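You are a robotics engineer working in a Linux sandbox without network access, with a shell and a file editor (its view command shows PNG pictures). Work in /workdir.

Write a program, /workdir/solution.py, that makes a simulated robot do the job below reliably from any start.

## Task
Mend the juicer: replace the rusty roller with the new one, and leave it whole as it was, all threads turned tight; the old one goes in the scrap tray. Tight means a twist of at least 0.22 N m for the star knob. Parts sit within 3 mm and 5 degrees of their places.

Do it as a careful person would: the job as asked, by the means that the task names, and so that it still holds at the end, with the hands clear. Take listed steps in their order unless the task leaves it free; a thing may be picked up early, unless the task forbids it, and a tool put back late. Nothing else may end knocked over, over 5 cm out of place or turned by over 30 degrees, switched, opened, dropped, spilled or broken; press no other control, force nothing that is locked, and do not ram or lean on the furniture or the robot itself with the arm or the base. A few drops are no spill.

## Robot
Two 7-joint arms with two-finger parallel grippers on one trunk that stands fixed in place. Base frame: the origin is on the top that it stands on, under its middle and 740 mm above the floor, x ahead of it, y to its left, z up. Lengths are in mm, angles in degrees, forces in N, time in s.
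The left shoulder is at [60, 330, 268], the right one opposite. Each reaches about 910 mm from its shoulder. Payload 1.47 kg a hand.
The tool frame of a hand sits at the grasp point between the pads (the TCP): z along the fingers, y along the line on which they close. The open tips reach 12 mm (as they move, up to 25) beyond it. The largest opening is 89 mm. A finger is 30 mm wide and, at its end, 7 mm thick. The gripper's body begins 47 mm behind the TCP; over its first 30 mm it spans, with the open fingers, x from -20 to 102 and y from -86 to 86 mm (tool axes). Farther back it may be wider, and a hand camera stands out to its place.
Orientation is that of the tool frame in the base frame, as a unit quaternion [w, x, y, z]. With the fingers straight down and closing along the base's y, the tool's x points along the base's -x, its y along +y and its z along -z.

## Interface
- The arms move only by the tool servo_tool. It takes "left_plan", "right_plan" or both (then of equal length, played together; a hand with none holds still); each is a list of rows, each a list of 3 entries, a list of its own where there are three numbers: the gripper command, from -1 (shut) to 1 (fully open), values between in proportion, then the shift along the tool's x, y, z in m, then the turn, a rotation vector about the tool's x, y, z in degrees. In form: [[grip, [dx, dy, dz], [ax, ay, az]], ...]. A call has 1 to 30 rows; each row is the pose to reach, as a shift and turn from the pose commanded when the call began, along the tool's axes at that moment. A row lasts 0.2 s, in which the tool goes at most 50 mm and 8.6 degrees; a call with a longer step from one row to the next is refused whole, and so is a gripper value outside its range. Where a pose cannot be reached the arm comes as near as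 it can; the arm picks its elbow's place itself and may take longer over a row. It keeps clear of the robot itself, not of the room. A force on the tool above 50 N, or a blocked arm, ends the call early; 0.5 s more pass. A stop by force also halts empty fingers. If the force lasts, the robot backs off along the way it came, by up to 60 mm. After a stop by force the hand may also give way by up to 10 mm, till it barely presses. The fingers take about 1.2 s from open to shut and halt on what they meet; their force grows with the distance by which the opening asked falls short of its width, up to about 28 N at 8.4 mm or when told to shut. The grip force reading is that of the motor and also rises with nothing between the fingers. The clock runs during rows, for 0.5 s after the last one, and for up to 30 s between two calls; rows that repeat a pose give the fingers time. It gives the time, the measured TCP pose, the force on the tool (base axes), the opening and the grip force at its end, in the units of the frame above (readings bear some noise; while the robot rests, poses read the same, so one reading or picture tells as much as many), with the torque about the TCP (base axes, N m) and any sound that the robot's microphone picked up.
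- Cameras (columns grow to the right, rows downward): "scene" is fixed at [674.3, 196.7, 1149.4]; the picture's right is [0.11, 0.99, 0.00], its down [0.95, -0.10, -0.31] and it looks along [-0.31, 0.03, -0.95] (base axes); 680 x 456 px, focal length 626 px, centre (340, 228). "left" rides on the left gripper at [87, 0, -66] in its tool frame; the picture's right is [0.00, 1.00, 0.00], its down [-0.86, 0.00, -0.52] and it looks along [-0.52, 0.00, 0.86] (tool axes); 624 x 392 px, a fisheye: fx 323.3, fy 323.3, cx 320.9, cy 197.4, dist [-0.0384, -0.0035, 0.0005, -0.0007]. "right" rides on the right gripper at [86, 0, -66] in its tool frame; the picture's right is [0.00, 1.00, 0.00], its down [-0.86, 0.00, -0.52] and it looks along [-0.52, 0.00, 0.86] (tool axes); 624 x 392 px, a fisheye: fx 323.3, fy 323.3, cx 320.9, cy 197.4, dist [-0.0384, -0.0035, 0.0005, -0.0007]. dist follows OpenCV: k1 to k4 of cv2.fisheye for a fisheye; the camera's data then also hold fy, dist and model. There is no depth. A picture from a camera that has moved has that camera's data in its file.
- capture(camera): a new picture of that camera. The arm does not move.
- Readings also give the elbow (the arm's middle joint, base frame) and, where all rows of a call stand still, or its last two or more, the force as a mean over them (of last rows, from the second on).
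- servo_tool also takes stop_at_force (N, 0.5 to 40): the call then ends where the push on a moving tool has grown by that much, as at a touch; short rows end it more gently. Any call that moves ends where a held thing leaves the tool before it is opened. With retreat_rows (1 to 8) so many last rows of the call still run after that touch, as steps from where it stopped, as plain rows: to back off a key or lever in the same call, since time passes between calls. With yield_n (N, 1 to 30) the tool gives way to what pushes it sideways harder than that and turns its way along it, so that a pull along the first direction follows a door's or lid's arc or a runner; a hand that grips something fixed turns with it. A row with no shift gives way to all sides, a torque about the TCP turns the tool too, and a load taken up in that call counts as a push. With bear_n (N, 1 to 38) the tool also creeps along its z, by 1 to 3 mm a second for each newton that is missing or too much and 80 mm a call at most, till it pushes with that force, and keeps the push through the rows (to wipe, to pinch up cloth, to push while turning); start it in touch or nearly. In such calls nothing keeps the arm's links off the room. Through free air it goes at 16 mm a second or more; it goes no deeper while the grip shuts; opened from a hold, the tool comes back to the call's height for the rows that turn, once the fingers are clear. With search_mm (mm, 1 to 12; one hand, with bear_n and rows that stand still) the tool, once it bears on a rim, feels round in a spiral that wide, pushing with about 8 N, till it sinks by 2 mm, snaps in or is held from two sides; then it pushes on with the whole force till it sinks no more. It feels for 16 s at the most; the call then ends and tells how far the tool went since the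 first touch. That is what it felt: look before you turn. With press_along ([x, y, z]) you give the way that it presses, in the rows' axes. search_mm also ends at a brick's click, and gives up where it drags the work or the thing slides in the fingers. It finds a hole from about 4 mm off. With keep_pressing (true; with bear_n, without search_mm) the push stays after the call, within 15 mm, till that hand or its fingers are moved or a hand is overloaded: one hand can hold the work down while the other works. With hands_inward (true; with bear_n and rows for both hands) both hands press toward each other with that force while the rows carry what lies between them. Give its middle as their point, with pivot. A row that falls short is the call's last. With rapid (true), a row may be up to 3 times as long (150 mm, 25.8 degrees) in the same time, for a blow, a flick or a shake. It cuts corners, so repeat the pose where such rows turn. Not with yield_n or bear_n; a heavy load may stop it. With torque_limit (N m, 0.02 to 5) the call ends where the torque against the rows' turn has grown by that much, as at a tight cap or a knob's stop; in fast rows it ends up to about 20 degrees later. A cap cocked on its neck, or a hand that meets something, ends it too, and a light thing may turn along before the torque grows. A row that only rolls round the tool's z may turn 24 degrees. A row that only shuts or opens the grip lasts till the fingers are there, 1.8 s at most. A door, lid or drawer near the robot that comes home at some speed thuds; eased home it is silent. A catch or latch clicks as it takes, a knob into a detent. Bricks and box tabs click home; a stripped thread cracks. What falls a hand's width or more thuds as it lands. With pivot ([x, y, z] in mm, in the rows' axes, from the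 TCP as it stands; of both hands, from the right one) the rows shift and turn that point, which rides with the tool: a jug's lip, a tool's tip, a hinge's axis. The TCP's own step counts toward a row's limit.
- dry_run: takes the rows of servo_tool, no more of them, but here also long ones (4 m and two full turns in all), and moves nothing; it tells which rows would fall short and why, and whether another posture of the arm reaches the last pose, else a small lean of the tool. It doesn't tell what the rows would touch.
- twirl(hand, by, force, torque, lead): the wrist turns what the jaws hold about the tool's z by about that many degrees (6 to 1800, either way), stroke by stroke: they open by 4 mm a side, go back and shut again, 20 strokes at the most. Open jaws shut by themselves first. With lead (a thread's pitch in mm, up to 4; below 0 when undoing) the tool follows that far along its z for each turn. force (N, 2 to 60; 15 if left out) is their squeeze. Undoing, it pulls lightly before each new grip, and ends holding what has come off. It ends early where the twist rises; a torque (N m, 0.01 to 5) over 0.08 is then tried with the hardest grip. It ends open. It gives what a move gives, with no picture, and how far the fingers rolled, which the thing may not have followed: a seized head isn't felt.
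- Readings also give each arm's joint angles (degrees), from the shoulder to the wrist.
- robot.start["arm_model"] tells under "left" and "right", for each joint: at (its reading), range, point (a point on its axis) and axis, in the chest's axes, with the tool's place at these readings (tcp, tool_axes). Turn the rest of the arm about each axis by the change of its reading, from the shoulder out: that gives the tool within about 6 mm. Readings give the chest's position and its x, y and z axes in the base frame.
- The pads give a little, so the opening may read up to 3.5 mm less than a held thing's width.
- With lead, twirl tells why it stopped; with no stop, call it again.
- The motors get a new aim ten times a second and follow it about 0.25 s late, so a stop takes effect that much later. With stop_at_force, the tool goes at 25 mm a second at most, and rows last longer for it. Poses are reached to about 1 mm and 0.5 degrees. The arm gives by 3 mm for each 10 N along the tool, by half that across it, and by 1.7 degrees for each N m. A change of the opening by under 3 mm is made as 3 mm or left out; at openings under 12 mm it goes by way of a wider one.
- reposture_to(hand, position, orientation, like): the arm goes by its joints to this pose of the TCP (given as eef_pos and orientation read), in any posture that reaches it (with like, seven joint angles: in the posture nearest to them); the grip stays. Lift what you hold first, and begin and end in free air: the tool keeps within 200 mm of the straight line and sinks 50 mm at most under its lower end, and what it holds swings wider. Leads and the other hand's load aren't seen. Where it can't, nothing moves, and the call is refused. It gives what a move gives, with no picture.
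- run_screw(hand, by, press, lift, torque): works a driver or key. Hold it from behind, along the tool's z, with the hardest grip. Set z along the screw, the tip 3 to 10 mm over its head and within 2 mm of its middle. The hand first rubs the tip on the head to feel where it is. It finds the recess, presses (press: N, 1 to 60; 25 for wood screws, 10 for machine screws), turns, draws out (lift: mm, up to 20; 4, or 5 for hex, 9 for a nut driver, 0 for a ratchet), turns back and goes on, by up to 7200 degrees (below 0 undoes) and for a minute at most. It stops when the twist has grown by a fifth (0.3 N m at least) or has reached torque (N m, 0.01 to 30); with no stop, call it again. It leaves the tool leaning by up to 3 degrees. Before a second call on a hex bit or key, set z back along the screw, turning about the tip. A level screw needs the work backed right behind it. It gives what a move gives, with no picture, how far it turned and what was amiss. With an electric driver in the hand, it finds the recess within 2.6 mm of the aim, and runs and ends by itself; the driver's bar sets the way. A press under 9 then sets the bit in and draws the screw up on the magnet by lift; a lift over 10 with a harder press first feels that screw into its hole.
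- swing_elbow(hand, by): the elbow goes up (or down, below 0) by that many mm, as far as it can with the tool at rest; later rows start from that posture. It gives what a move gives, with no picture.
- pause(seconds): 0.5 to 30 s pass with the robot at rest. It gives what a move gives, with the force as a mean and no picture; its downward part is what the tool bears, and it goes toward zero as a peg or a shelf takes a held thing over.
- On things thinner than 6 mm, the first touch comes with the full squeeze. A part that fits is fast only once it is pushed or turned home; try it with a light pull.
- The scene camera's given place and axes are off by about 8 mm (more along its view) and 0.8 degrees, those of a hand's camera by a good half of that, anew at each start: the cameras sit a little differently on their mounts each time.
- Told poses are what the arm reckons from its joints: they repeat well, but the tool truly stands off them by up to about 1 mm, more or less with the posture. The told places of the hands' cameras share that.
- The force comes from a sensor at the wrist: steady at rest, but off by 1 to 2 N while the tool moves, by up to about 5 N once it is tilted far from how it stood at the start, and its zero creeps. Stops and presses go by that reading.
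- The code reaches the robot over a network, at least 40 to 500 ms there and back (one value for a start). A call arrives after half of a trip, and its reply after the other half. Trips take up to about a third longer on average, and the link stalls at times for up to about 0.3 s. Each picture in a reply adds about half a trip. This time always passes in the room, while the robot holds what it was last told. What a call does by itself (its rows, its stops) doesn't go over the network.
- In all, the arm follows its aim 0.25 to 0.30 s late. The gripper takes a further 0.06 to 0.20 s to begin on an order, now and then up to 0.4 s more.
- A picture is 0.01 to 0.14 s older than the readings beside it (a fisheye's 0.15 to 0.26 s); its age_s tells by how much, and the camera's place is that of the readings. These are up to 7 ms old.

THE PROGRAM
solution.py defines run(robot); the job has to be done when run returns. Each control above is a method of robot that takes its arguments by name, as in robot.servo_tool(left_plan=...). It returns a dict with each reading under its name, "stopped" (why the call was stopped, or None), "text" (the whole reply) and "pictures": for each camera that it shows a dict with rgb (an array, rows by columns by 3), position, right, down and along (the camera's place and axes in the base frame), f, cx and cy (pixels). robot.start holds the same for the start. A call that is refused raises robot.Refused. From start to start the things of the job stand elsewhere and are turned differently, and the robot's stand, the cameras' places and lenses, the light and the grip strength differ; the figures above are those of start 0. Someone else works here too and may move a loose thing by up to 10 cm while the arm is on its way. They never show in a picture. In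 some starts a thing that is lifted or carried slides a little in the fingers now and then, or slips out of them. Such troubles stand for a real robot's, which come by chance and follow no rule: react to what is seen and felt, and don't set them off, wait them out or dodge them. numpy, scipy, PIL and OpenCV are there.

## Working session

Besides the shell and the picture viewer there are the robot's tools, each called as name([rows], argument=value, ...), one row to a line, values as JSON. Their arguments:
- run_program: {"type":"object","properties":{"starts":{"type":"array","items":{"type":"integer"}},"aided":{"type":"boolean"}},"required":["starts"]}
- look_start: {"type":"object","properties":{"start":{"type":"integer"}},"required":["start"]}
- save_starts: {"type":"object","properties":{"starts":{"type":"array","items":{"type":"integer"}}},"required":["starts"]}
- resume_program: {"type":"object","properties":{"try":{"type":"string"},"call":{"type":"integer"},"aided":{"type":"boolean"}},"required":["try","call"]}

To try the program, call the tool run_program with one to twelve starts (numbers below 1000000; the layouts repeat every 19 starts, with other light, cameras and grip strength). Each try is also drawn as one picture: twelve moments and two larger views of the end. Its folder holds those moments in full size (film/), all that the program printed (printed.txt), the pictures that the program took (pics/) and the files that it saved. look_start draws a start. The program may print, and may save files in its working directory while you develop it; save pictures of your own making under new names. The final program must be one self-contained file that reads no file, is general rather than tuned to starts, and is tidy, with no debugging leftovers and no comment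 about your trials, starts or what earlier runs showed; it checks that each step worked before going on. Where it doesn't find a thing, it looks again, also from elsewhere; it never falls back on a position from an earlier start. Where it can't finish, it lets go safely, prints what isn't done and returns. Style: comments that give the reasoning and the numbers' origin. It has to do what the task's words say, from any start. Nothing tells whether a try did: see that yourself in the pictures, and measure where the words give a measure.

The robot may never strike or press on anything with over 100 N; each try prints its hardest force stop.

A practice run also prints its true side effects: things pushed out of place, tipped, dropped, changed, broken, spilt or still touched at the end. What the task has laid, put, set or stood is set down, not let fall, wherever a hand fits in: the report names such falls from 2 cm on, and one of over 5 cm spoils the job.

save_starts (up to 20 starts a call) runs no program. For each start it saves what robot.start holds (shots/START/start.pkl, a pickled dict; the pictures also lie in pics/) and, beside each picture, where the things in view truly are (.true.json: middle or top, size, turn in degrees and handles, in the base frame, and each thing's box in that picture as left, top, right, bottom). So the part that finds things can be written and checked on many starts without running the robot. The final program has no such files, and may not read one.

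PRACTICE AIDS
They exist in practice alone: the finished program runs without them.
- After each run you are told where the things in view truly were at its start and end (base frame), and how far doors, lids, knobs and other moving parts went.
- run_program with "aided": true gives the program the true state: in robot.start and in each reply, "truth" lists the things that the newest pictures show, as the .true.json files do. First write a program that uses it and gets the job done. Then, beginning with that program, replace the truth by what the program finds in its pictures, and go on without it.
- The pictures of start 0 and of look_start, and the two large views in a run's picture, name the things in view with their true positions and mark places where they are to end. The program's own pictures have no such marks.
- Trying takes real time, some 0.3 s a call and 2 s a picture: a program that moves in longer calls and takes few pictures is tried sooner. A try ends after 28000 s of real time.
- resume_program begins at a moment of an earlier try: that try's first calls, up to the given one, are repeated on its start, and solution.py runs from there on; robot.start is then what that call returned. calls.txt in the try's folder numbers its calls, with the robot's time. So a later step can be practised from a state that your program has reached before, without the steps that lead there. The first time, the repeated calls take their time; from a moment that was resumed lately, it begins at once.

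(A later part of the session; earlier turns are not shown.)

```bash
cd /workdir && cat src/f_vision.py
```

```text
# ---------------------------------------------------------------------------
# Seeing: a coarse search by colour, then a fit of the model's edges
# ---------------------------------------------------------------------------

# Typical colours, read from pictures. Only their differences across an edge
# are used, in logarithms, where brightness and colour cast cancel.
PAINTS = {"wood": (175, 142, 105), "green": (64, 104, 76), "black": (48, 46, 48),
          "brass": (150, 120, 40), "paper": (190, 185, 168), "brown": (115, 78, 62),
          "blue": (35, 72, 115), "steel": (150, 148, 145), "mirror": (125, 106, 81),
          "rust": (98, 58, 45), "hole": (30, 22, 16)}


def tones(rgb):
    """Two measures of hue, and brightness, which shadows and glare make less telling."""
    r, g, b = np.moveaxis(np.log(np.asarray(rgb, np.float32) + 12), -1, 0)
    return np.stack([r - g, b - g, 0.12 * (r + g + b)], -1)


def sample(image, pixels):
    grid = np.asarray(pixels, np.float32)
    return cv2.remap(image, grid[..., 0], grid[..., 1], cv2.INTER_LINEAR)


class View:
    """A picture, its camera, and the fingers that stand in it."""

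    def __init__(self, picture, mount=None, fingers=()):
        self.rgb = picture["rgb"].astype(np.float32)
        self.tones = tones(cv2.GaussianBlur(self.rgb, (0, 0), 0.7))
        self.grain = np.median(np.linalg.norm(self.tones[:, 2:] - self.tones[:, :-2], axis=-1))
        axes = np.column_stack([picture["right"], picture["down"], picture["along"]])
        self.told = Frame(picture["position"], Rotation.from_matrix(axes).as_matrix())
        self.camera = self.told * (mount or Frame())
        self.focal = np.array([picture["f"], picture.get("fy") or picture["f"]], float)
        self.centre = np.array([picture["cx"], picture["cy"]], float)
        self.size = np.array(self.rgb.shape[1::-1])
        self.fingers = list(fingers)
        # The lens as a table from the angle off its axis to the distance from the centre.
        self.angles = np.linspace(0, 1.45, 600)
        if picture.get("model") == "fisheye":
            self.radii = self.angles * np.polyval([*picture["dist"][::-1], 1], self.angles ** 2)
        else:
            self.radii = np.tan(self.angles)

    def balanced(self):
        """The tones without this camera's brightness and cast, which the bench's wood gives away."""
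        red, blue, light = np.moveaxis(self.tones, -1, 0)
        wooden = (red > 0.08) & (blue < -0.15) & (light > 1.5)
        if wooden.sum() < 2000:
            return self.tones
        return self.tones - np.median(self.tones[wooden], 0) + tones(PAINTS["wood"])

    def project(self, points, camera=None):
        q = (camera or self.camera).local(points)
        off = np.hypot(q[..., 0], q[..., 1]) + 1e-9
        radius = np.interp(np.arctan2(off, q[..., 2]), self.angles, self.radii)
        return self.centre + self.focal * q[..., :2] * (radius / off)[..., None]

    def rays(self, pixels):
        xy = (pixels - self.centre) / self.focal
        radius = np.linalg.norm(xy, axis=-1, keepdims=True) + 1e-9
        angle = np.interp(radius, self.radii, self.angles)
        return np.concatenate([xy / radius * np.sin(angle), np.cos(angle)], -1) @ self.camera.R.T

    def holds(self, pixels, border=3):
        """Inside the picture, and inside the fisheye's black corners."""
        inside = ((pixels > border) & (pixels < self.size - 1 - border)).all(-1)
        return inside & (np.linalg.norm((pixels - self.centre) / self.focal, axis=-1) < 0.97)

    def cast(self, pixels, solids):
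        """For each pixel, the paint of the nearest solid and its distance."""
        rays, solids = self.rays(pixels), list(solids) + self.fingers
        depths = np.array([np.full(len(rays), 1e5)] + [solid.depth(self.camera.p, rays) for solid in solids])
        return np.array(["none"] + [solid.paint for solid in solids])[depths.argmin(0)], depths.min(0)


def edges(solid, eye, spacing):
    """Points on a solid's edges and outline as seen from the eye, with their directions."""
    lines, (a, b, c) = [], solid.half
    points, ways = [], []
    if solid.is_round:
        angles = np.linspace(0, 2 * np.pi, max(12, int(2 * np.pi * a / spacing)), endpoint=False)
        ring = np.column_stack([np.cos(angles), np.sin(angles), 0 * angles])
        for z in (c, -c) if c > 0.5 else (c,):
            points.append(a * ring + z * UP)
            ways.append(np.cross(UP, ring))
        x, y, _ = solid.frame.local(eye)
        if math.hypot(x, y) > a:
            spread = math.degrees(math.acos(a / math.hypot(x, y)))
            lines = [(a * level(bearing((x, y)) + side * spread), 2) for side in (-1, 1)]
    else:
        for axis, signs in itertools.product(range(3), itertools.product((-1, 1), repeat=2)):
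            middle = np.insert(signs, axis, 0) * solid.half
            if c > 0.5 or middle[2] > 0:
                lines.append((middle, axis))
    for middle, axis in lines:
        count = int(2 * solid.half[axis] / spacing)
        along = (np.arange(count) + 0.5) / max(count, 1) * 2 - 1
        points.append(middle + np.outer(along * solid.half[axis], np.eye(3)[axis]))
        ways.append(np.tile(np.eye(3)[axis], (count, 1)))
    return solid.frame(np.vstack(points)), np.vstack(ways) @ solid.frame.R.T


def expected_edges(view, solids, scenery):
    """The edge points that should show: places, pixels, normals and the step in tone."""
    eye = view.camera.p
    apart = np.linalg.norm(solids[0].frame.p - eye) / view.focal[0]
    found = [edges(solid, eye, apart * max(3.5, solid.half.max() / 18)) for solid in solids]
    points, ways = (np.vstack(part) for part in zip(*found))
    pixels = view.project(points)
    normals = (view.project(points + 0.2 * ways) - pixels)[:, ::-1] * (1, -1)
    normals /= np.linalg.norm(normals, axis=1, keepdims=True) + 1e-12
    inside = view.holds(pixels)
    points, pixels, normals = points[inside], pixels[inside], normals[inside]
    paints, depths = view.cast(np.vstack([pixels - 1.3 * normals, pixels + 1.3 * normals]), solids + scenery)
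    paints, depths = paints.reshape(2, -1), depths.reshape(2, -1)
    # One side of a true edge lies at the point's own distance; at a grazing outline, nearly.
    keep = (np.abs(depths - np.linalg.norm(points - eye, axis=1)) < 3 + 9 * apart).any(0)
    keep &= np.isin(paints, list(PAINTS)).all(0) & (paints[0] != paints[1])
    colours = np.array([[PAINTS[paint] for paint in side[keep]] for side in paints], float).reshape(2, -1, 3)
    # Polished steel may look lighter or darker than what is beside it, so no step is foretold there.
    matt = ~np.isin(paints[:, keep], ("steel", "mirror")).any(0)
    return points[keep], pixels[keep], normals[keep], np.diff(tones(colours), axis=0)[0] * matt[:, None]


def seek_edges(view, pixels, normals, steps, reach):
    """How far along its normal each edge really lies, and whether it was found."""
    offsets = np.arange(-reach - 2.5, reach + 2.51, 0.5)
    lines = pixels[:, None] + offsets[:, None] * normals[:, None]
    size, profile = np.linalg.norm(steps, axis=1, keepdims=True), sample(view.tones, lines)
    change = profile[:, 7:-3] - profile[:, 3:-7]
    least = np.where(size > 0, np.clip(0.2 * size, 0.035, 0.08), max(0.028, 2.6 * view.grain))
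    # Where no step is foretold, the nearest clear one is taken; highlights would be the strongest.
    strength = np.linalg.norm(change, axis=-1)
    clear = np.minimum(strength, 2 * least) * (strength == cv2.dilate(strength, np.ones((1, 3))))
    rise = np.where(size > 0, np.einsum("nkc,nc->nk", change, steps / (size + 1e-9)), clear)
    best = (rise * (1 - 0.5 * (offsets[5:-5] / reach) ** 2)).argmax(1)
    rows = np.arange(len(best))
    found = rise[rows, best] > least[:, 0]
    # Logarithms shift a blurred edge toward its dark side, so it is centred on plain colours.
    colours = sample(view.rgb, lines)[rows[:, None], best[:, None] + np.arange(11)]
    change = np.einsum("nkc,nc->nk", np.diff(colours, axis=1), colours[:, 8] - colours[:, 2])
    weights = np.maximum(change, 0) ** 2 + 1e-6
    return offsets[best + 5] + weights @ np.linspace(-2.25, 2.25, 10) / weights.sum(1), found


def fit(views, model, pose, slack, scenery, reaches=(12, 8, 5, 3, 2), calibrate=False):
    """Moves the model till its edges lie on those in the views.

    slack tells how far the pose may be off, along and about its own axes. With
    calibrate, the camera's seat on its mount is fitted too. Gives the pose and
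    the share of the expected edges that are there.
    """
    # A hand camera sits about 5 mm and half a degree off its told place.
    slack = np.concatenate([slack, np.repeat((5.0, 0.5), 3) * calibrate])
    free, total, share = np.flatnonzero(slack), np.zeros(12), 0.0
    for reach in reaches:
        matches, expected = [], 0
        for view in views:
            points, pixels, normals, steps = expected_edges(view, placed(model, pose), scenery)
            if len(points):
                shifts, found = seek_edges(view, pixels, normals, steps, reach)
                goals = pixels + shifts[:, None] * normals
                matches.append((view, pose.local(points[found]), goals[found], normals[found]))
                expected += len(points)
        if sum(len(match[1]) for match in matches) < 15:
            return pose, 0.0

        def misses(change):
            thing = pose.nudged(change[:6])
            return np.concatenate([((view.project(thing(points), view.camera.nudged(change[6:])) - goals)
                                    * normals).sum(1) for view, points, goals, normals in matches])

        errors, change = misses(np.zeros(12)), np.zeros(12)
        slopes = np.column_stack([(misses(0.05 * np.eye(12)[i]) - errors) / 0.05 for i in free])
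        # Neighbouring points err alike, hence the heavy weight of the slack.
        stiffness = 4 / slack[free] ** 2
        for scale in np.geomspace(reach, max(0.2 * reach, 0.6), 6):
            weights = 1 / (1 + ((errors + slopes @ change[free]) / scale) ** 2) ** 2
            change[free] = -np.linalg.solve(slopes.T @ (slopes * weights[:, None]) + np.diag(stiffness),
                                            slopes.T @ (weights * errors) + stiffness * total[free])
        share = (np.abs(misses(change)) < 1.2).sum() / expected
        pose, total = pose.nudged(change[:6]), total + change
        for view in views:
            view.camera = view.camera.nudged(change[6:])
    return pose, share


def ramp(values, low, high):
    return np.clip((values - low) / (high - low), 0, 1)


def likeness(shades, colour):
    """How much these tones have this colour, from 0 to 1."""
    red, blue, light = np.moveaxis(shades, -1, 0)
    dark = tones(PAINTS["wood"])[2] - light
    if colour == "green":
        return ramp(-red, 0.1, 0.25) * ramp(-blue, 0.05, 0.15)
    if colour == "blue":
        return ramp(blue - red, 0.15, 0.3) * ramp(blue, 0.05, 0.15)
    if colour == "black":
        return ramp(dark, 0.1, 0.2) * ramp(np.hypot(red, blue), 0.2, 0.12)
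    if colour == "brass":
        return ramp(-blue, 0.42, 0.6)
    if colour == "rust":
        return ramp(red, 0.24, 0.32) * ramp(dark, 0.03, 0.1)
    return ramp(red - blue, 0.33, 0.2) * ramp(red, -0.25, -0.1)


def coverage(views, solids, scenery):
    """For each of a thing's paints, how much has that colour where it should show; the least of these."""
    inside = np.array(list(itertools.product((-0.55, 0.0, 0.55), repeat=3)))
    points = np.vstack([solid.frame(inside * solid.half) for solid in solids])
    own = np.repeat([solid.paint for solid in solids], len(inside))
    likes = {solid.paint: [] for solid in solids}
    for view in views:
        pixels = view.project(points)
        paints, depths = view.cast(pixels, solids)
        shown = view.holds(pixels) & (paints == own) & (view.cast(pixels, scenery)[1] > depths)
        shades = sample(view.balanced, pixels[None])[0]
        for paint, values in likes.items():
            values += list(likeness(shades[shown & (own == paint)], paint))
    return min((np.mean(values) for values in likes.values() if len(values) > 8 * len(views)), default=0.0)


def evidence(view, colour, scenery):
    """How like the colour each pixel is, and for every third one how far ahead that tells anything.

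    A pixel tells nothing about what is behind a known thing, nor where that thing has the colour itself.
    """
    coarse = np.stack(np.meshgrid(*(np.arange(0.0, n + 2, 3) for n in view.size)), -1)
    paints, depths = view.cast(coarse.reshape(-1, 2), scenery)
    plain = [paint for paint, rgb in PAINTS.items() if likeness(tones(rgb), colour) < 0.2]
    depths = (depths * np.isin(paints, plain)).reshape(coarse.shape[:2]).astype(np.float32)
    return likeness(view.balanced, colour).astype(np.float32), cv2.erode(depths, np.ones((3, 3)))


def search(views, colour, size, height, area, scenery, count=3, floors=(0.0,)):
    """The likeliest upright frames, on one of the floors, under a patch of this colour, size and height.

    area is a frame and the spans of x and y in it.
    """
    frame, xs, ys = area
    cell = max(3.0, min(size) / 16)
    grid = frame(np.stack(np.meshgrid(np.arange(*xs, cell), np.arange(*ys, cell), 0.0), -1)[:, :, 0])
    span = np.arange(-int(max(size) * 0.75 / cell) - 4, int(max(size) * 0.75 / cell) + 5) * cell
    offsets = np.stack(np.meshgrid(span, span, 0.0), -1)[:, :, 0]
    yaws = np.arange(0, 180, 1200 / max(size)) if len(size) == 2 else [0.0]
    maps = [evidence(view, colour, scenery) for view in views]
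    scores = np.zeros((len(floors), len(yaws)) + grid.shape[:2], np.float32)
    for floor, layer in zip(floors, scores):
        places = grid + (floor + height) * UP
        total, weight = np.zeros((2,) + grid.shape[:2], np.float32)
        for view, (like, depths) in zip(views, maps):
            pixels, apart = view.project(places), np.linalg.norm(view.camera.p - places, axis=-1)
            # Steep views tell the most.
            worth = ((view.camera.p[2] - floor - height) / apart) ** 2
            worth *= view.holds(pixels) & (sample(depths, pixels / 3) > apart - 15)
            total += worth * sample(like, pixels)
            weight += worth
        # What no view shows doesn't count for the patch, and counts half against its rim.
        within, around = total / (weight + 0.03), (total + 0.015) / (weight + 0.03)
        for yaw, score in zip(yaws, layer):
            patch = Solid(upright((0, 0, 0), yaw), (size[0] / 2, size[-1] / 2, 1e3), len(size) == 1, colour)
            outside = patch.distance(offsets)
            inner, rim = outside < 0, (outside > cell) & (outside < 4 * cell)
            score += cv2.filter2D(within, -1, inner / inner.sum()) - 0.7 * cv2.filter2D(around, -1, rim / rim.sum())
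    frames = []
    while len(frames) < count and scores.max() > 0.12:
        floor, yaw, *peak = np.unravel_index(scores.argmax(), scores.shape)
        place = grid[tuple(peak)]
        frames.append(upright(place + floors[floor] * UP, frame.yaw + yaws[yaw]))
        scores[:, :, np.linalg.norm(grid - place, axis=-1) < 0.6 * min(size)] = 0
    return frames
```

```bash
cd /workdir && cat src/k_kin.py src/m_arm.py
```

```text
# ---------------------------------------------------------------------------
# The arm
# ---------------------------------------------------------------------------

class Linkage:
    """One arm's joints, from robot.start["arm_model"], in the base frame."""

    def __init__(self, model, chest):
        self.zero = np.array(model["at"], float)
        self.range = np.array(model["range"], float)
        self.points = chest(model["point"])
        self.axes = [unit(chest.R @ axis) for axis in np.array(model["axis"], float)]
        self.tool = chest * Frame(model["tcp"], np.array(model["tool_axes"], float).T)
        self.shoulder = self.points[0]

    def forward(self, joints):
        """The tool's pose, and each joint's point and axis."""
        R, p = np.eye(3), np.zeros(3)
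        points, axes = np.empty((7, 3)), np.empty((7, 3))
        for i, angle in enumerate(joints - self.zero):
            points[i], axes[i] = R @ self.points[i] + p, R @ self.axes[i]
            R = R @ turn(self.axes[i], angle)
            p = points[i] - R @ self.points[i]
        return Frame(p, R) * self.tool, points, axes

    def follow(self, joints, pose):
        """The joints after a short step to the pose, or None if it is out of reach.

        The arm's own controller takes the least joint motion, and so does this.
        """
        # Joints keep 3 degrees off their stops, or as far as they were.
        low, high = np.minimum(self.range[:, 0] + 3, joints), np.maximum(self.range[:, 1] - 3, joints)
        for _ in range(7):
            tool, points, axes = self.forward(joints)
            spin = pose.R @ tool.R.T
            spin = np.array([spin[2, 1] - spin[1, 2], spin[0, 2] - spin[2, 0], spin[1, 0] - spin[0, 1]])
            error = np.concatenate([(pose.p - tool.p) / 300.0, spin / 2])
            if np.linalg.norm(error) < 0.002:
                return joints if ((joints >= low) & (joints <= high)).all() else None
            jacobian = np.vstack([np.cross(axes, tool.p - points).T / 300.0, axes.T])
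            step = jacobian.T @ np.linalg.solve(jacobian @ jacobian.T + 1e-4 * np.eye(6), error)
            joints = joints + np.degrees(step)
        return None

    def swing(self, joints):
        """A measure, in degrees, of how far the elbow has swung aside from the top of its circle."""
        wrist = self.forward(joints)[1][4] - self.shoulder
        return wrap(joints[0] - np.sign(self.axes[0][2]) * bearing(wrist)) - joints[2]

    def swung(self, joints, goal):
        """Postures, the tool at rest, that swing the elbow to the goal or as near as it gets.

        Left alone, the elbow drifts aside as the hand moves about, and the joints wind up to their stops.
        """
        postures, tool, miss = [joints], self.forward(joints)[0], goal - self.swing(joints)
        while abs(miss) > 25:
            joints = self.follow(joints + np.sign(miss) * np.array([18, 0, -18, 0, 0, 0, 0]), tool)
            if joints is None or abs(goal - self.swing(joints)) > abs(miss) - 4:
                break
            postures.append(joints)
            miss = goal - self.swing(joints)
        return postures

    def stretch(self, pose):
        """How far the wrist is from the shoulder. It lies 247 mm behind the TCP and 76 mm to the near side."""
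        x, y, z = pose.local(self.shoulder)
        return math.hypot(math.hypot(x, y) - 76, z + 247)


ROOM_TO_GRIP = 2.5  # things are seen to within 1 mm, and the hand stands up to 1 mm off


def hand_balls(opening):
    """Balls (x, y, z, radius) that cover the hand, in the tool's frame, as pictures of it show."""
    pad = opening / 2
    # The tips swing on an arc: 12 mm beyond the TCP when open, 24 mm from half open on.
    tip = np.interp(opening, (40, 70, 89), (24, 19, 12))
    # Each finger hangs on a flat, bent lever whose knuckle stands out far.
    knuckle = np.array([np.interp(opening, (0, 48, 89), ends) for ends in ((48, 69, 80), (-43, -54, -72))])
    lever = [knuckle, (knuckle + (pad + 26, tip - 60)) / 2, (knuckle + (48, -80)) / 2]
    balls = [(86, 0, -86, 27), (50, 0, -108, 18), (-42, 0, -97, 23), (-42, 0, -120, 23)]
    balls += [(0, 0, -79, 32)] + [(0, 0, z, 46) for z in (-165, -205, -250)]
    for side in (-1, 1):
        balls += [(x, side * (pad + 4), tip - 4, 4) for x in (-11, 0, 11)]
        balls += [(x, side * (pad + 6), tip - back, 6) for x in (-9, 0, 9) for back in (13, 25, 37)]
        balls += [(0, side * (pad + 16), tip - 56, 17)] + [(0, side * y, z, 9) for y, z in lever]
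        balls += [(x, side * y, -61, 15) for x in (-10, 10) for y in (14, 39)]
        balls += [(0, side * 23, z, 32) for z in (-86, -118)]
    return np.array(balls, float)


def finger_solids(opening):
    """What the fingers hide from the hand's camera, with 2 mm to spare."""
    pad, tip = opening / 2, np.interp(opening, (40, 70, 89), (24, 19, 12))
    solids = [box((-25, 25), (-60, 60), (-90, -44), "hand")]
    for side in (-1, 1):
        solids += [box((-17, 17), side * np.array([pad - 1.5, pad + 15]), (tip - 50, tip + 2), "hand"),
                   box((-20, 20), side * np.array([pad - 1.5, pad + 42]), (-70, tip - 36), "hand")]
    return solids


def covering_balls(solids):
    """Balls along each cylinder, or all over each box."""
    balls = []
    for solid in solids:
        radius = solid.half[0] if solid.is_round else solid.half.min()
        spans = [np.linspace(-1, 1, int(h / max(radius, 9)) + 1) * max(h - radius / 2, 0)
                 if h > radius or solid.is_round and i == 2 else [0.0] for i, h in enumerate(solid.half)]
        balls += [(*solid.frame(p), radius) for p in itertools.product(*spans)]
    return np.array(balls, float).reshape(-1, 4)


def stance(point, heading, tilt=0.0):
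    """A pose of the hand as five numbers, which paths can blend."""
    return np.array([*point, heading, tilt], float)


def pinch(point, heading, tilt, depth, floor=0.0):
    """The stance that has a point between the pads, depth mm beyond the TCP.

    Where the pads' lower corner would come within 4 mm of the floor, the point moves toward that corner.
    """
    spot, corner = hand_pose((0, 0, 0), heading, tilt)([(0, 0, depth), (-15 * np.sign(tilt), 0, 24)])
    below = max(spot[2] - corner[2], 0.1)
    spot += (corner - spot) * np.clip((floor + 4 + below - point[2]) / below, 0, 0.85)
    return stance(point - spot, heading, tilt)


def raised(five, by):
    return five + (0, 0, by, 0, 0)


def pose_of(five):
    return hand_pose(five[:3], five[3], five[4])


def alike(a, b):
    return np.linalg.norm((a - b)[:3]) < 8 and abs(wrap(a[3] - b[3])) < 12 and abs(a[4] - b[4]) < 8


def blend(corners, step, turn_step):
    """Stances along straight lines through the corners, without the first."""
    out = []
    for a, b in zip(corners, corners[1:]):
        count = max(np.linalg.norm(b[:3] - a[:3]) / step, np.linalg.norm(b[3:] - a[3:]) / turn_step)
        count = math.ceil(count - 1e-3)
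        out += [a + (b - a) * (i + 1) / count for i in range(count)]
    return out


class Arm:
    """One arm: its readings, its plain moves and the planning of free paths."""

    def __init__(self, robot, hand):
        start = robot.start
        chest = Frame(start["chest position"], np.array(start["chest axes"], float).T)
        self.robot, self.hand = robot, hand
        self.linkage = Linkage(start["arm_model"][hand], chest)
        self.foot = self.linkage.shoulder * (1, 1, 0)
        self.read(start)
        self.aim, self.jaws = self.pose, self.opening
        self.load, self.load_width = [], 0.0
        self.dice = np.random.default_rng(0)

    def order(self, control, **arguments):
        try:
            reply = getattr(self.robot, control)(**arguments)
        except self.robot.Refused as refusal:
            raise Trouble(f"the robot refused an order ({refusal})") from refusal
        self.read(reply)
        return reply["stopped"]

    def read(self, reply):
        def reading(name):
            return np.array(reply[f"{self.hand}_{name}"], float)

        w, x, y, z = reading("orientation")
        self.pose = Frame(reading("eef_pos"), Rotation.from_quat([x, y, z, w]).as_matrix())
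        self.joints, self.torque = reading("joint angles"), reading("wrist_torque")
        self.force = reading("mean force" if f"{self.hand}_mean force" in reply else "ft_force")
        self.opening, self.squeeze = float(reading("opening")), float(reading("grasp_force"))

    @property
    def at(self):
        return stance(self.aim.p, heading_of(self.aim), tilt_of(self.aim))

    def near(self, five):
        """The hand's stance, its heading within half a turn of the given one's."""
        at = self.at
        at[3] = five[3] + wrap(at[3] - five[3])
        return at

    def rows(self, poses):
        grip = float(np.clip(self.jaws / 44.5 - 1, -1, 1))
        return [[grip, (self.aim.local(pose.p) / 1000).tolist(),
                 turn_vector(self.aim.R.T @ pose.R).tolist()] for pose in poses]

    def call(self, rows, end, **options):
        """Plays rows that end at this pose; gives the reason if they were cut short."""
        stopped = self.order("servo_tool", **{f"{self.hand}_plan": rows}, **options)
        # The measured pose lags the commanded one by friction, and by 6 mm under a push of 20 N,
        # so the command is kept as long as it is known.
        astray = np.linalg.norm(self.pose.p - end.p) > 10 or np.linalg.norm(turn_vector(self.pose.R.T @ end.R)) > 3
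        self.aim = self.pose if stopped or astray or "bear_n" in options else end
        # A thing may also go between two calls; then only the opening tells.
        if "left the tool" in (stopped or "") or self.load and self.opening < self.load_width - 4:
            raise Lost("the thing slipped out of the fingers")
        return stopped or ("fell short" if astray else None)

    def play(self, stances, **options):
        poses = [pose_of(five) for five in stances]
        # 20 rows of 8 degrees keep a call's turn under the half turn at which it would wrap.
        for first in range(0, len(poses), 20):
            part = poses[first:first + 20]
            stopped = self.call(self.rows(part), part[-1], **options)
            if stopped:
                return stopped
        return None

    def move(self, *corners, step=40.0):
        """Through free air; the last 6 mm are slow, so that the arm is at rest for a picture."""
        corners = [self.near(corners[0]), *corners]
        stances = blend(corners, step, 8.0)
        if not stances:
            return
        before = ([corners[0]] + stances)[-2]
        stances[-1:] = [before + (stances[-1] - before) * part for part in (0.75, 1.0, 1.0)]
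        stopped = self.play(stances)
        if stopped:
            raise Trouble(f"a move through free air ended early ({stopped})")
        # Nothing pushes the hand here, so the reading tells where the command has got to.
        miss = self.aim.inverse() * self.pose
        self.aim = self.aim.nudged(np.concatenate([miss.p, turn_vector(miss.R)]) / 2)

    def feel(self, goal, force, slowly=0.0):
        """A straight move that ends at a touch; tells whether it did.

        The stop comes 0.3 s late, so the last mm are made at half the speed.
        """
        start = self.near(goal)
        length = np.linalg.norm((goal - start)[:3])
        between = goal + (start - goal) * min(1.0, slowly / max(length, 0.01))
        stances = blend([start, between], 5.0, 3.0) + blend([between, goal], 2.5, 3.0)
        return bool(self.play(stances + [goal, goal], stop_at_force=force))

    def touch_down(self, goal, force, slowly):
        """Sinks to the goal and up to 8 mm further; gives how far above it the touch came."""
        touched = self.feel(raised(goal, -8), force, slowly + 8)
        return self.pose.p[2] - goal[2] if touched else -math.inf

    def roll(self, angle, rise, pace=23.0, pull=0.0, **options):
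        """Turns the upright hand anticlockwise as it rises, then pulls up by some mm."""
        count = math.ceil(abs(angle) / pace)
        steps = [(rise * (i + 1) / count, angle * (i + 1) / count) for i in range(count)]
        steps += [(rise + pull, angle)] * 3
        grip = self.rows([self.aim])[0][0]
        rows = [[grip, [0.0, 0.0, -up / 1000], [0.0, 0.0, -by]] for up, by in [(0.0, 0.0)] + steps]
        return self.call(rows, self.aim * upright((0, 0, -rise - pull), -angle), **options)

    def grip(self, opening):
        self.jaws = opening
        self.call(self.rows([self.aim]), self.aim)

    def body(self, joints):
        """Balls round the upper arm and the forearm, whose housings stand out sideways."""
        points = self.linkage.forward(joints)[1]
        upper = [(*points[1] + (points[3] - points[1]) * part, 85) for part in (0.0, 0.35, 0.7, 1.0)]
        fore = [(*points[3] + (points[4] - points[3]) * part, 72) for part in (0.25, 0.5, 0.75, 1.0)]
        return np.array(upper + fore)

    def column(self):
        """The arm's own foot and shoulder."""
        x, y, _ = self.foot
        return [post(x, y, 64, (0, 10), "white"), post(x, y, 50, (0, 200), "white"),
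                post(x, y, 60, (170, 330), "white")]

    def solids(self):
        """The whole arm, as an obstacle for the other one."""
        points = self.linkage.forward(self.joints)[1]
        hand = [post(0, 0, max(60, self.opening), (-310, 25), "white"),
                box((0, 112), (-25, 25), (-115, -60), "black")]
        links = [rod(points[1], points[3], 90, "white"), rod(points[3], points[4], 80, "white")]
        return self.column() + links + placed(hand, self.pose)

    def gaps(self, stances, obstacles, opening=None, load=None):
        """The least gap of hand and load at each stance."""
        balls = np.vstack([hand_balls(self.opening if opening is None else opening),
                           covering_balls(self.load if load is None else load)])
        points = np.array([pose_of(five)(balls[:, :3]) for five in stances])
        return clearance(obstacles + self.column(), points, balls[:, 3]).min(1)

    def trace(self, joints, stances, obstacles, swing=0.0, airy=-1):
        """The joints at the end of a path, or None if the arm can't follow it freely; and its halts.

        Before and after its first airy stances it halts to swing the elbow, and between them if need be.
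        """
        linkage, postures, halts = self.linkage, [joints], []
        for index, five in enumerate(stances):
            if index <= airy and (index in (0, airy) or index > halts[-1] + 2 and abs(linkage.swing(joints) - swing) > 65):
                postures += linkage.swung(joints, swing)[1:]
                halts.append(index)
            joints = linkage.follow(postures[-1], pose_of(five))
            # The shoulder is about to turn over when the third joint passes 90 degrees, the wrist when it straightens.
            if joints is None or abs(joints[2]) > 90 > abs(postures[0][2]) or joints[5] < min(15, postures[0][5] - 5):
                return None, halts
            postures.append(joints)
        bodies = np.array([self.body(posture) for posture in postures])
        gaps = clearance(obstacles, bodies[:, 1:, :3], bodies[:, 1:, 3]).min(1)
        return (joints if gaps.min() >= min(gaps[0] - 1, 10) else None), halts

    def detours(self, start, goal):
        """Paths up, across and down, straight or bowed round the shoulder, the shortest first.

        After them come the same paths with their corners shaken, to get out from under something.
        """
        paths = []
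        a, b = start[:3] * (1, 1, 0) - self.foot, goal[:3] * (1, 1, 0) - self.foot
        swing = wrap(bearing(b) - bearing(a))
        top = max(start[2], goal[2])
        # The wrist's stop lies where the camera faces the shoulder; the turn must not pass there.
        spin = wrap(goal[3] - bearing(b)) - wrap(start[3] - bearing(a)) + swing
        heights = [top] + [z for z in (130, 175, 215, 255, 295, 345, 400) if z > top + 10]
        for height, bow in itertools.product(heights, (0, 260, 340)):
            up, over, end = start.copy(), goal.copy(), goal.copy()
            up[2] = over[2] = height
            over[3] = end[3] = start[3] + spin
            corners = [start, up, over, end]
            if bow:
                for index, part in enumerate((0.25, 0.75)):
                    via = up + (over - up) * index
                    via[:2] = (self.foot + bow * level(bearing(a) + swing * part))[:2]
                    corners.insert(2 + index, via)
            paths.append(corners)
        paths.sort(key=lambda corners: len(blend(corners, 20.0, 4.0)))
        yield from paths
        for corners in paths * 2:
            yield [start, *(five + self.dice.normal(0, (55, 55, 25, 0, 0)) for five in corners[1:-1]), corners[-1]]

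    def route(self, goal, obstacles, then=(), start=None, joints=None, opening=None, load=None):
        """A free way to the goal, or None: its legs, the elbow's swing and the joints after it.

        The arm must also be able to follow the stances that come then.
        """
        start = self.at if start is None else start
        ends = self.gaps([start, goal], obstacles, opening, load)
        if ends[1] < 0 or not self.spans([goal, *then]):
            return None

        def is_free(corners):
            stances = np.array([start] + blend(corners, 12.0, 6.0))
            # 18 mm of room on the way; near its ends the path is as tight as they are.
            near = [min(gap, 18) - 1 + 0.15 * np.linalg.norm((stances - five)[:, :2], axis=1)
                    for gap, five in zip(ends, (start, corners[-1]))]
            return self.spans(stances[4::2]) and (
                self.gaps(stances, obstacles, opening, load) >= np.minimum(17, np.minimum(*near))).all()

        for corners in itertools.islice(filter(is_free, self.detours(start, goal)), 0, 7, 2):
            path = blend(corners, 40.0, 8.0)
            rest = [corners[-1]] + blend([five + corners[-1] - goal for five in (goal, *then)], 40.0, 12.0)
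            for swing in (0, 60, -60):
                after, halts = self.trace(self.joints if joints is None else joints, path + rest, obstacles,
                                          swing, len(path))
                if after is not None:
                    return [path[a:b] for a, b in zip(halts, halts[1:])], swing, after
        return None

    def approaches(self, goals, rise, obstacles, opening, load=None, **state):
        """Those goals that the hand can come straight down on from rise mm, each with the joints there."""
        for goal in goals:
            above = raised(goal, rise)
            if (self.spans([goal]) and self.gaps([goal], obstacles, opening, [])[0] >= ROOM_TO_GRIP
                    and self.gaps(blend([goal, above], 8.0, 8.0), obstacles, opening, []).min() >= ROOM_TO_GRIP):
                found = self.route(above, obstacles, [goal], opening=opening, load=load, **state)
                if found:
                    yield goal, found[2]

    def spans(self, stances):
        """A quick test of reach: the elbow's range lets the wrist be 134 to 649 mm from the shoulder."""
        return all(152 < self.linkage.stretch(pose_of(five)) < 640 for five in stances)

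    def go_above(self, goals, rise, obstacles, opening, suits=None):
        """Goes rise mm above the first goal that will do, and gives that goal, or None."""
        for goal, joints in self.approaches(goals, rise, obstacles, opening):
            if ((suits is None or suits(goal, joints))
                    and self.travel(raised(goal, rise), obstacles, [goal]) and self.allowed([goal])):
                return goal
        return None

    def outward(self, point):
        return bearing(point[:2] - self.foot[:2])

    def headings(self, point, step=15):
        """Headings for the hand over a point, from the wrist's mid-range out."""
        return [self.outward(point) + by for by in sorted(range(-135, 136, step), key=abs)]

    def roll_range(self, obstacles, opening):
        """How far the hand can turn on the spot, clockwise and anticlockwise."""
        at, limits = self.at, []
        for way in (-15, 15):
            joints, angle = self.joints, 0
            while way * (wrap(at[3] - self.outward(at)) + angle + way) <= 15 * 140:
                step = [at + (0, 0, 0, angle + way, 0)]
                joints = self.trace(joints, step, obstacles)[0]
                if joints is None or self.gaps(step, obstacles, opening, [])[0] < 3:
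                    break
                angle += way
            limits.append(angle)
        return limits

    def swing_elbow(self, swing):
        """As far as the robot will, by postures so close together that the hand stays within 3 mm."""
        x, y, z, w = Rotation.from_matrix(self.aim.R).as_quat().tolist()
        for posture in self.linkage.swung(self.joints, swing)[1:]:
            try:
                self.order("reposture_to", hand=self.hand, position=self.aim.p.tolist(), orientation=[w, x, y, z],
                           like=posture.tolist())
            except Trouble:
                return

    def allowed(self, stances):
        """Asks the robot, which knows its own shape best, about every other one of the first 20 rows."""
        rows = self.rows([pose_of(five) for five in stances[:20:2]])
        return "fall short" not in self.robot.dry_run(**{f"{self.hand}_plan": rows})["text"]

    def travel(self, goal, obstacles, then=()):
        """Goes to the goal if there is a free path; gently with a load."""
        found = self.route(goal, obstacles, then)
        if found is None:
            return False
        legs, swing, _ = found
        for leg in legs:
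            self.swing_elbow(swing)
            if not self.allowed(leg):
                return False
            self.move(*leg, step=20.0 if self.load else 45.0)
        self.swing_elbow(swing)
        return True

    def loosen(self, obstacles):
        """Short free moves, the best of 80 chance ones each, till all joints are 12 degrees off their stops."""
        def leeway(joints):
            return -1.0 if joints is None else np.abs(self.linkage.range.T - joints).min()

        for _ in range(4):
            if leeway(self.joints) > 12:
                break
            least, ways = min(self.gaps([self.at], obstacles)[0] - 1, 17), []
            for change in self.dice.normal((0, 0, 20, 0, 0), (40, 40, 30, 25, 20), (80, 5)):
                path = blend([self.at, self.at + change], 12.0, 6.0)
                if self.gaps(path, obstacles).min() > least and self.spans(path):
                    ways.append((leeway(self.trace(self.joints, path, obstacles)[0]), path))
            gain, path = max(ways, key=lambda way: way[0], default=(0.0, None))
            if gain > leeway(self.joints) + 3 and self.allowed(path):
                self.move(path[-1], step=20.0)

    def unwind(self, obstacles):
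        """A shoulder that has turned over comes back as the arm reaches far out with its elbow aside."""
        self.loosen(obstacles)
        for by in (0, 20, -20, 40, -40, 60, -60):
            heading = self.outward(self.at) + by
            if abs(self.joints[2]) > 90:
                self.travel(stance(self.foot + 560 * level(heading) + 300 * UP, heading), obstacles)
```

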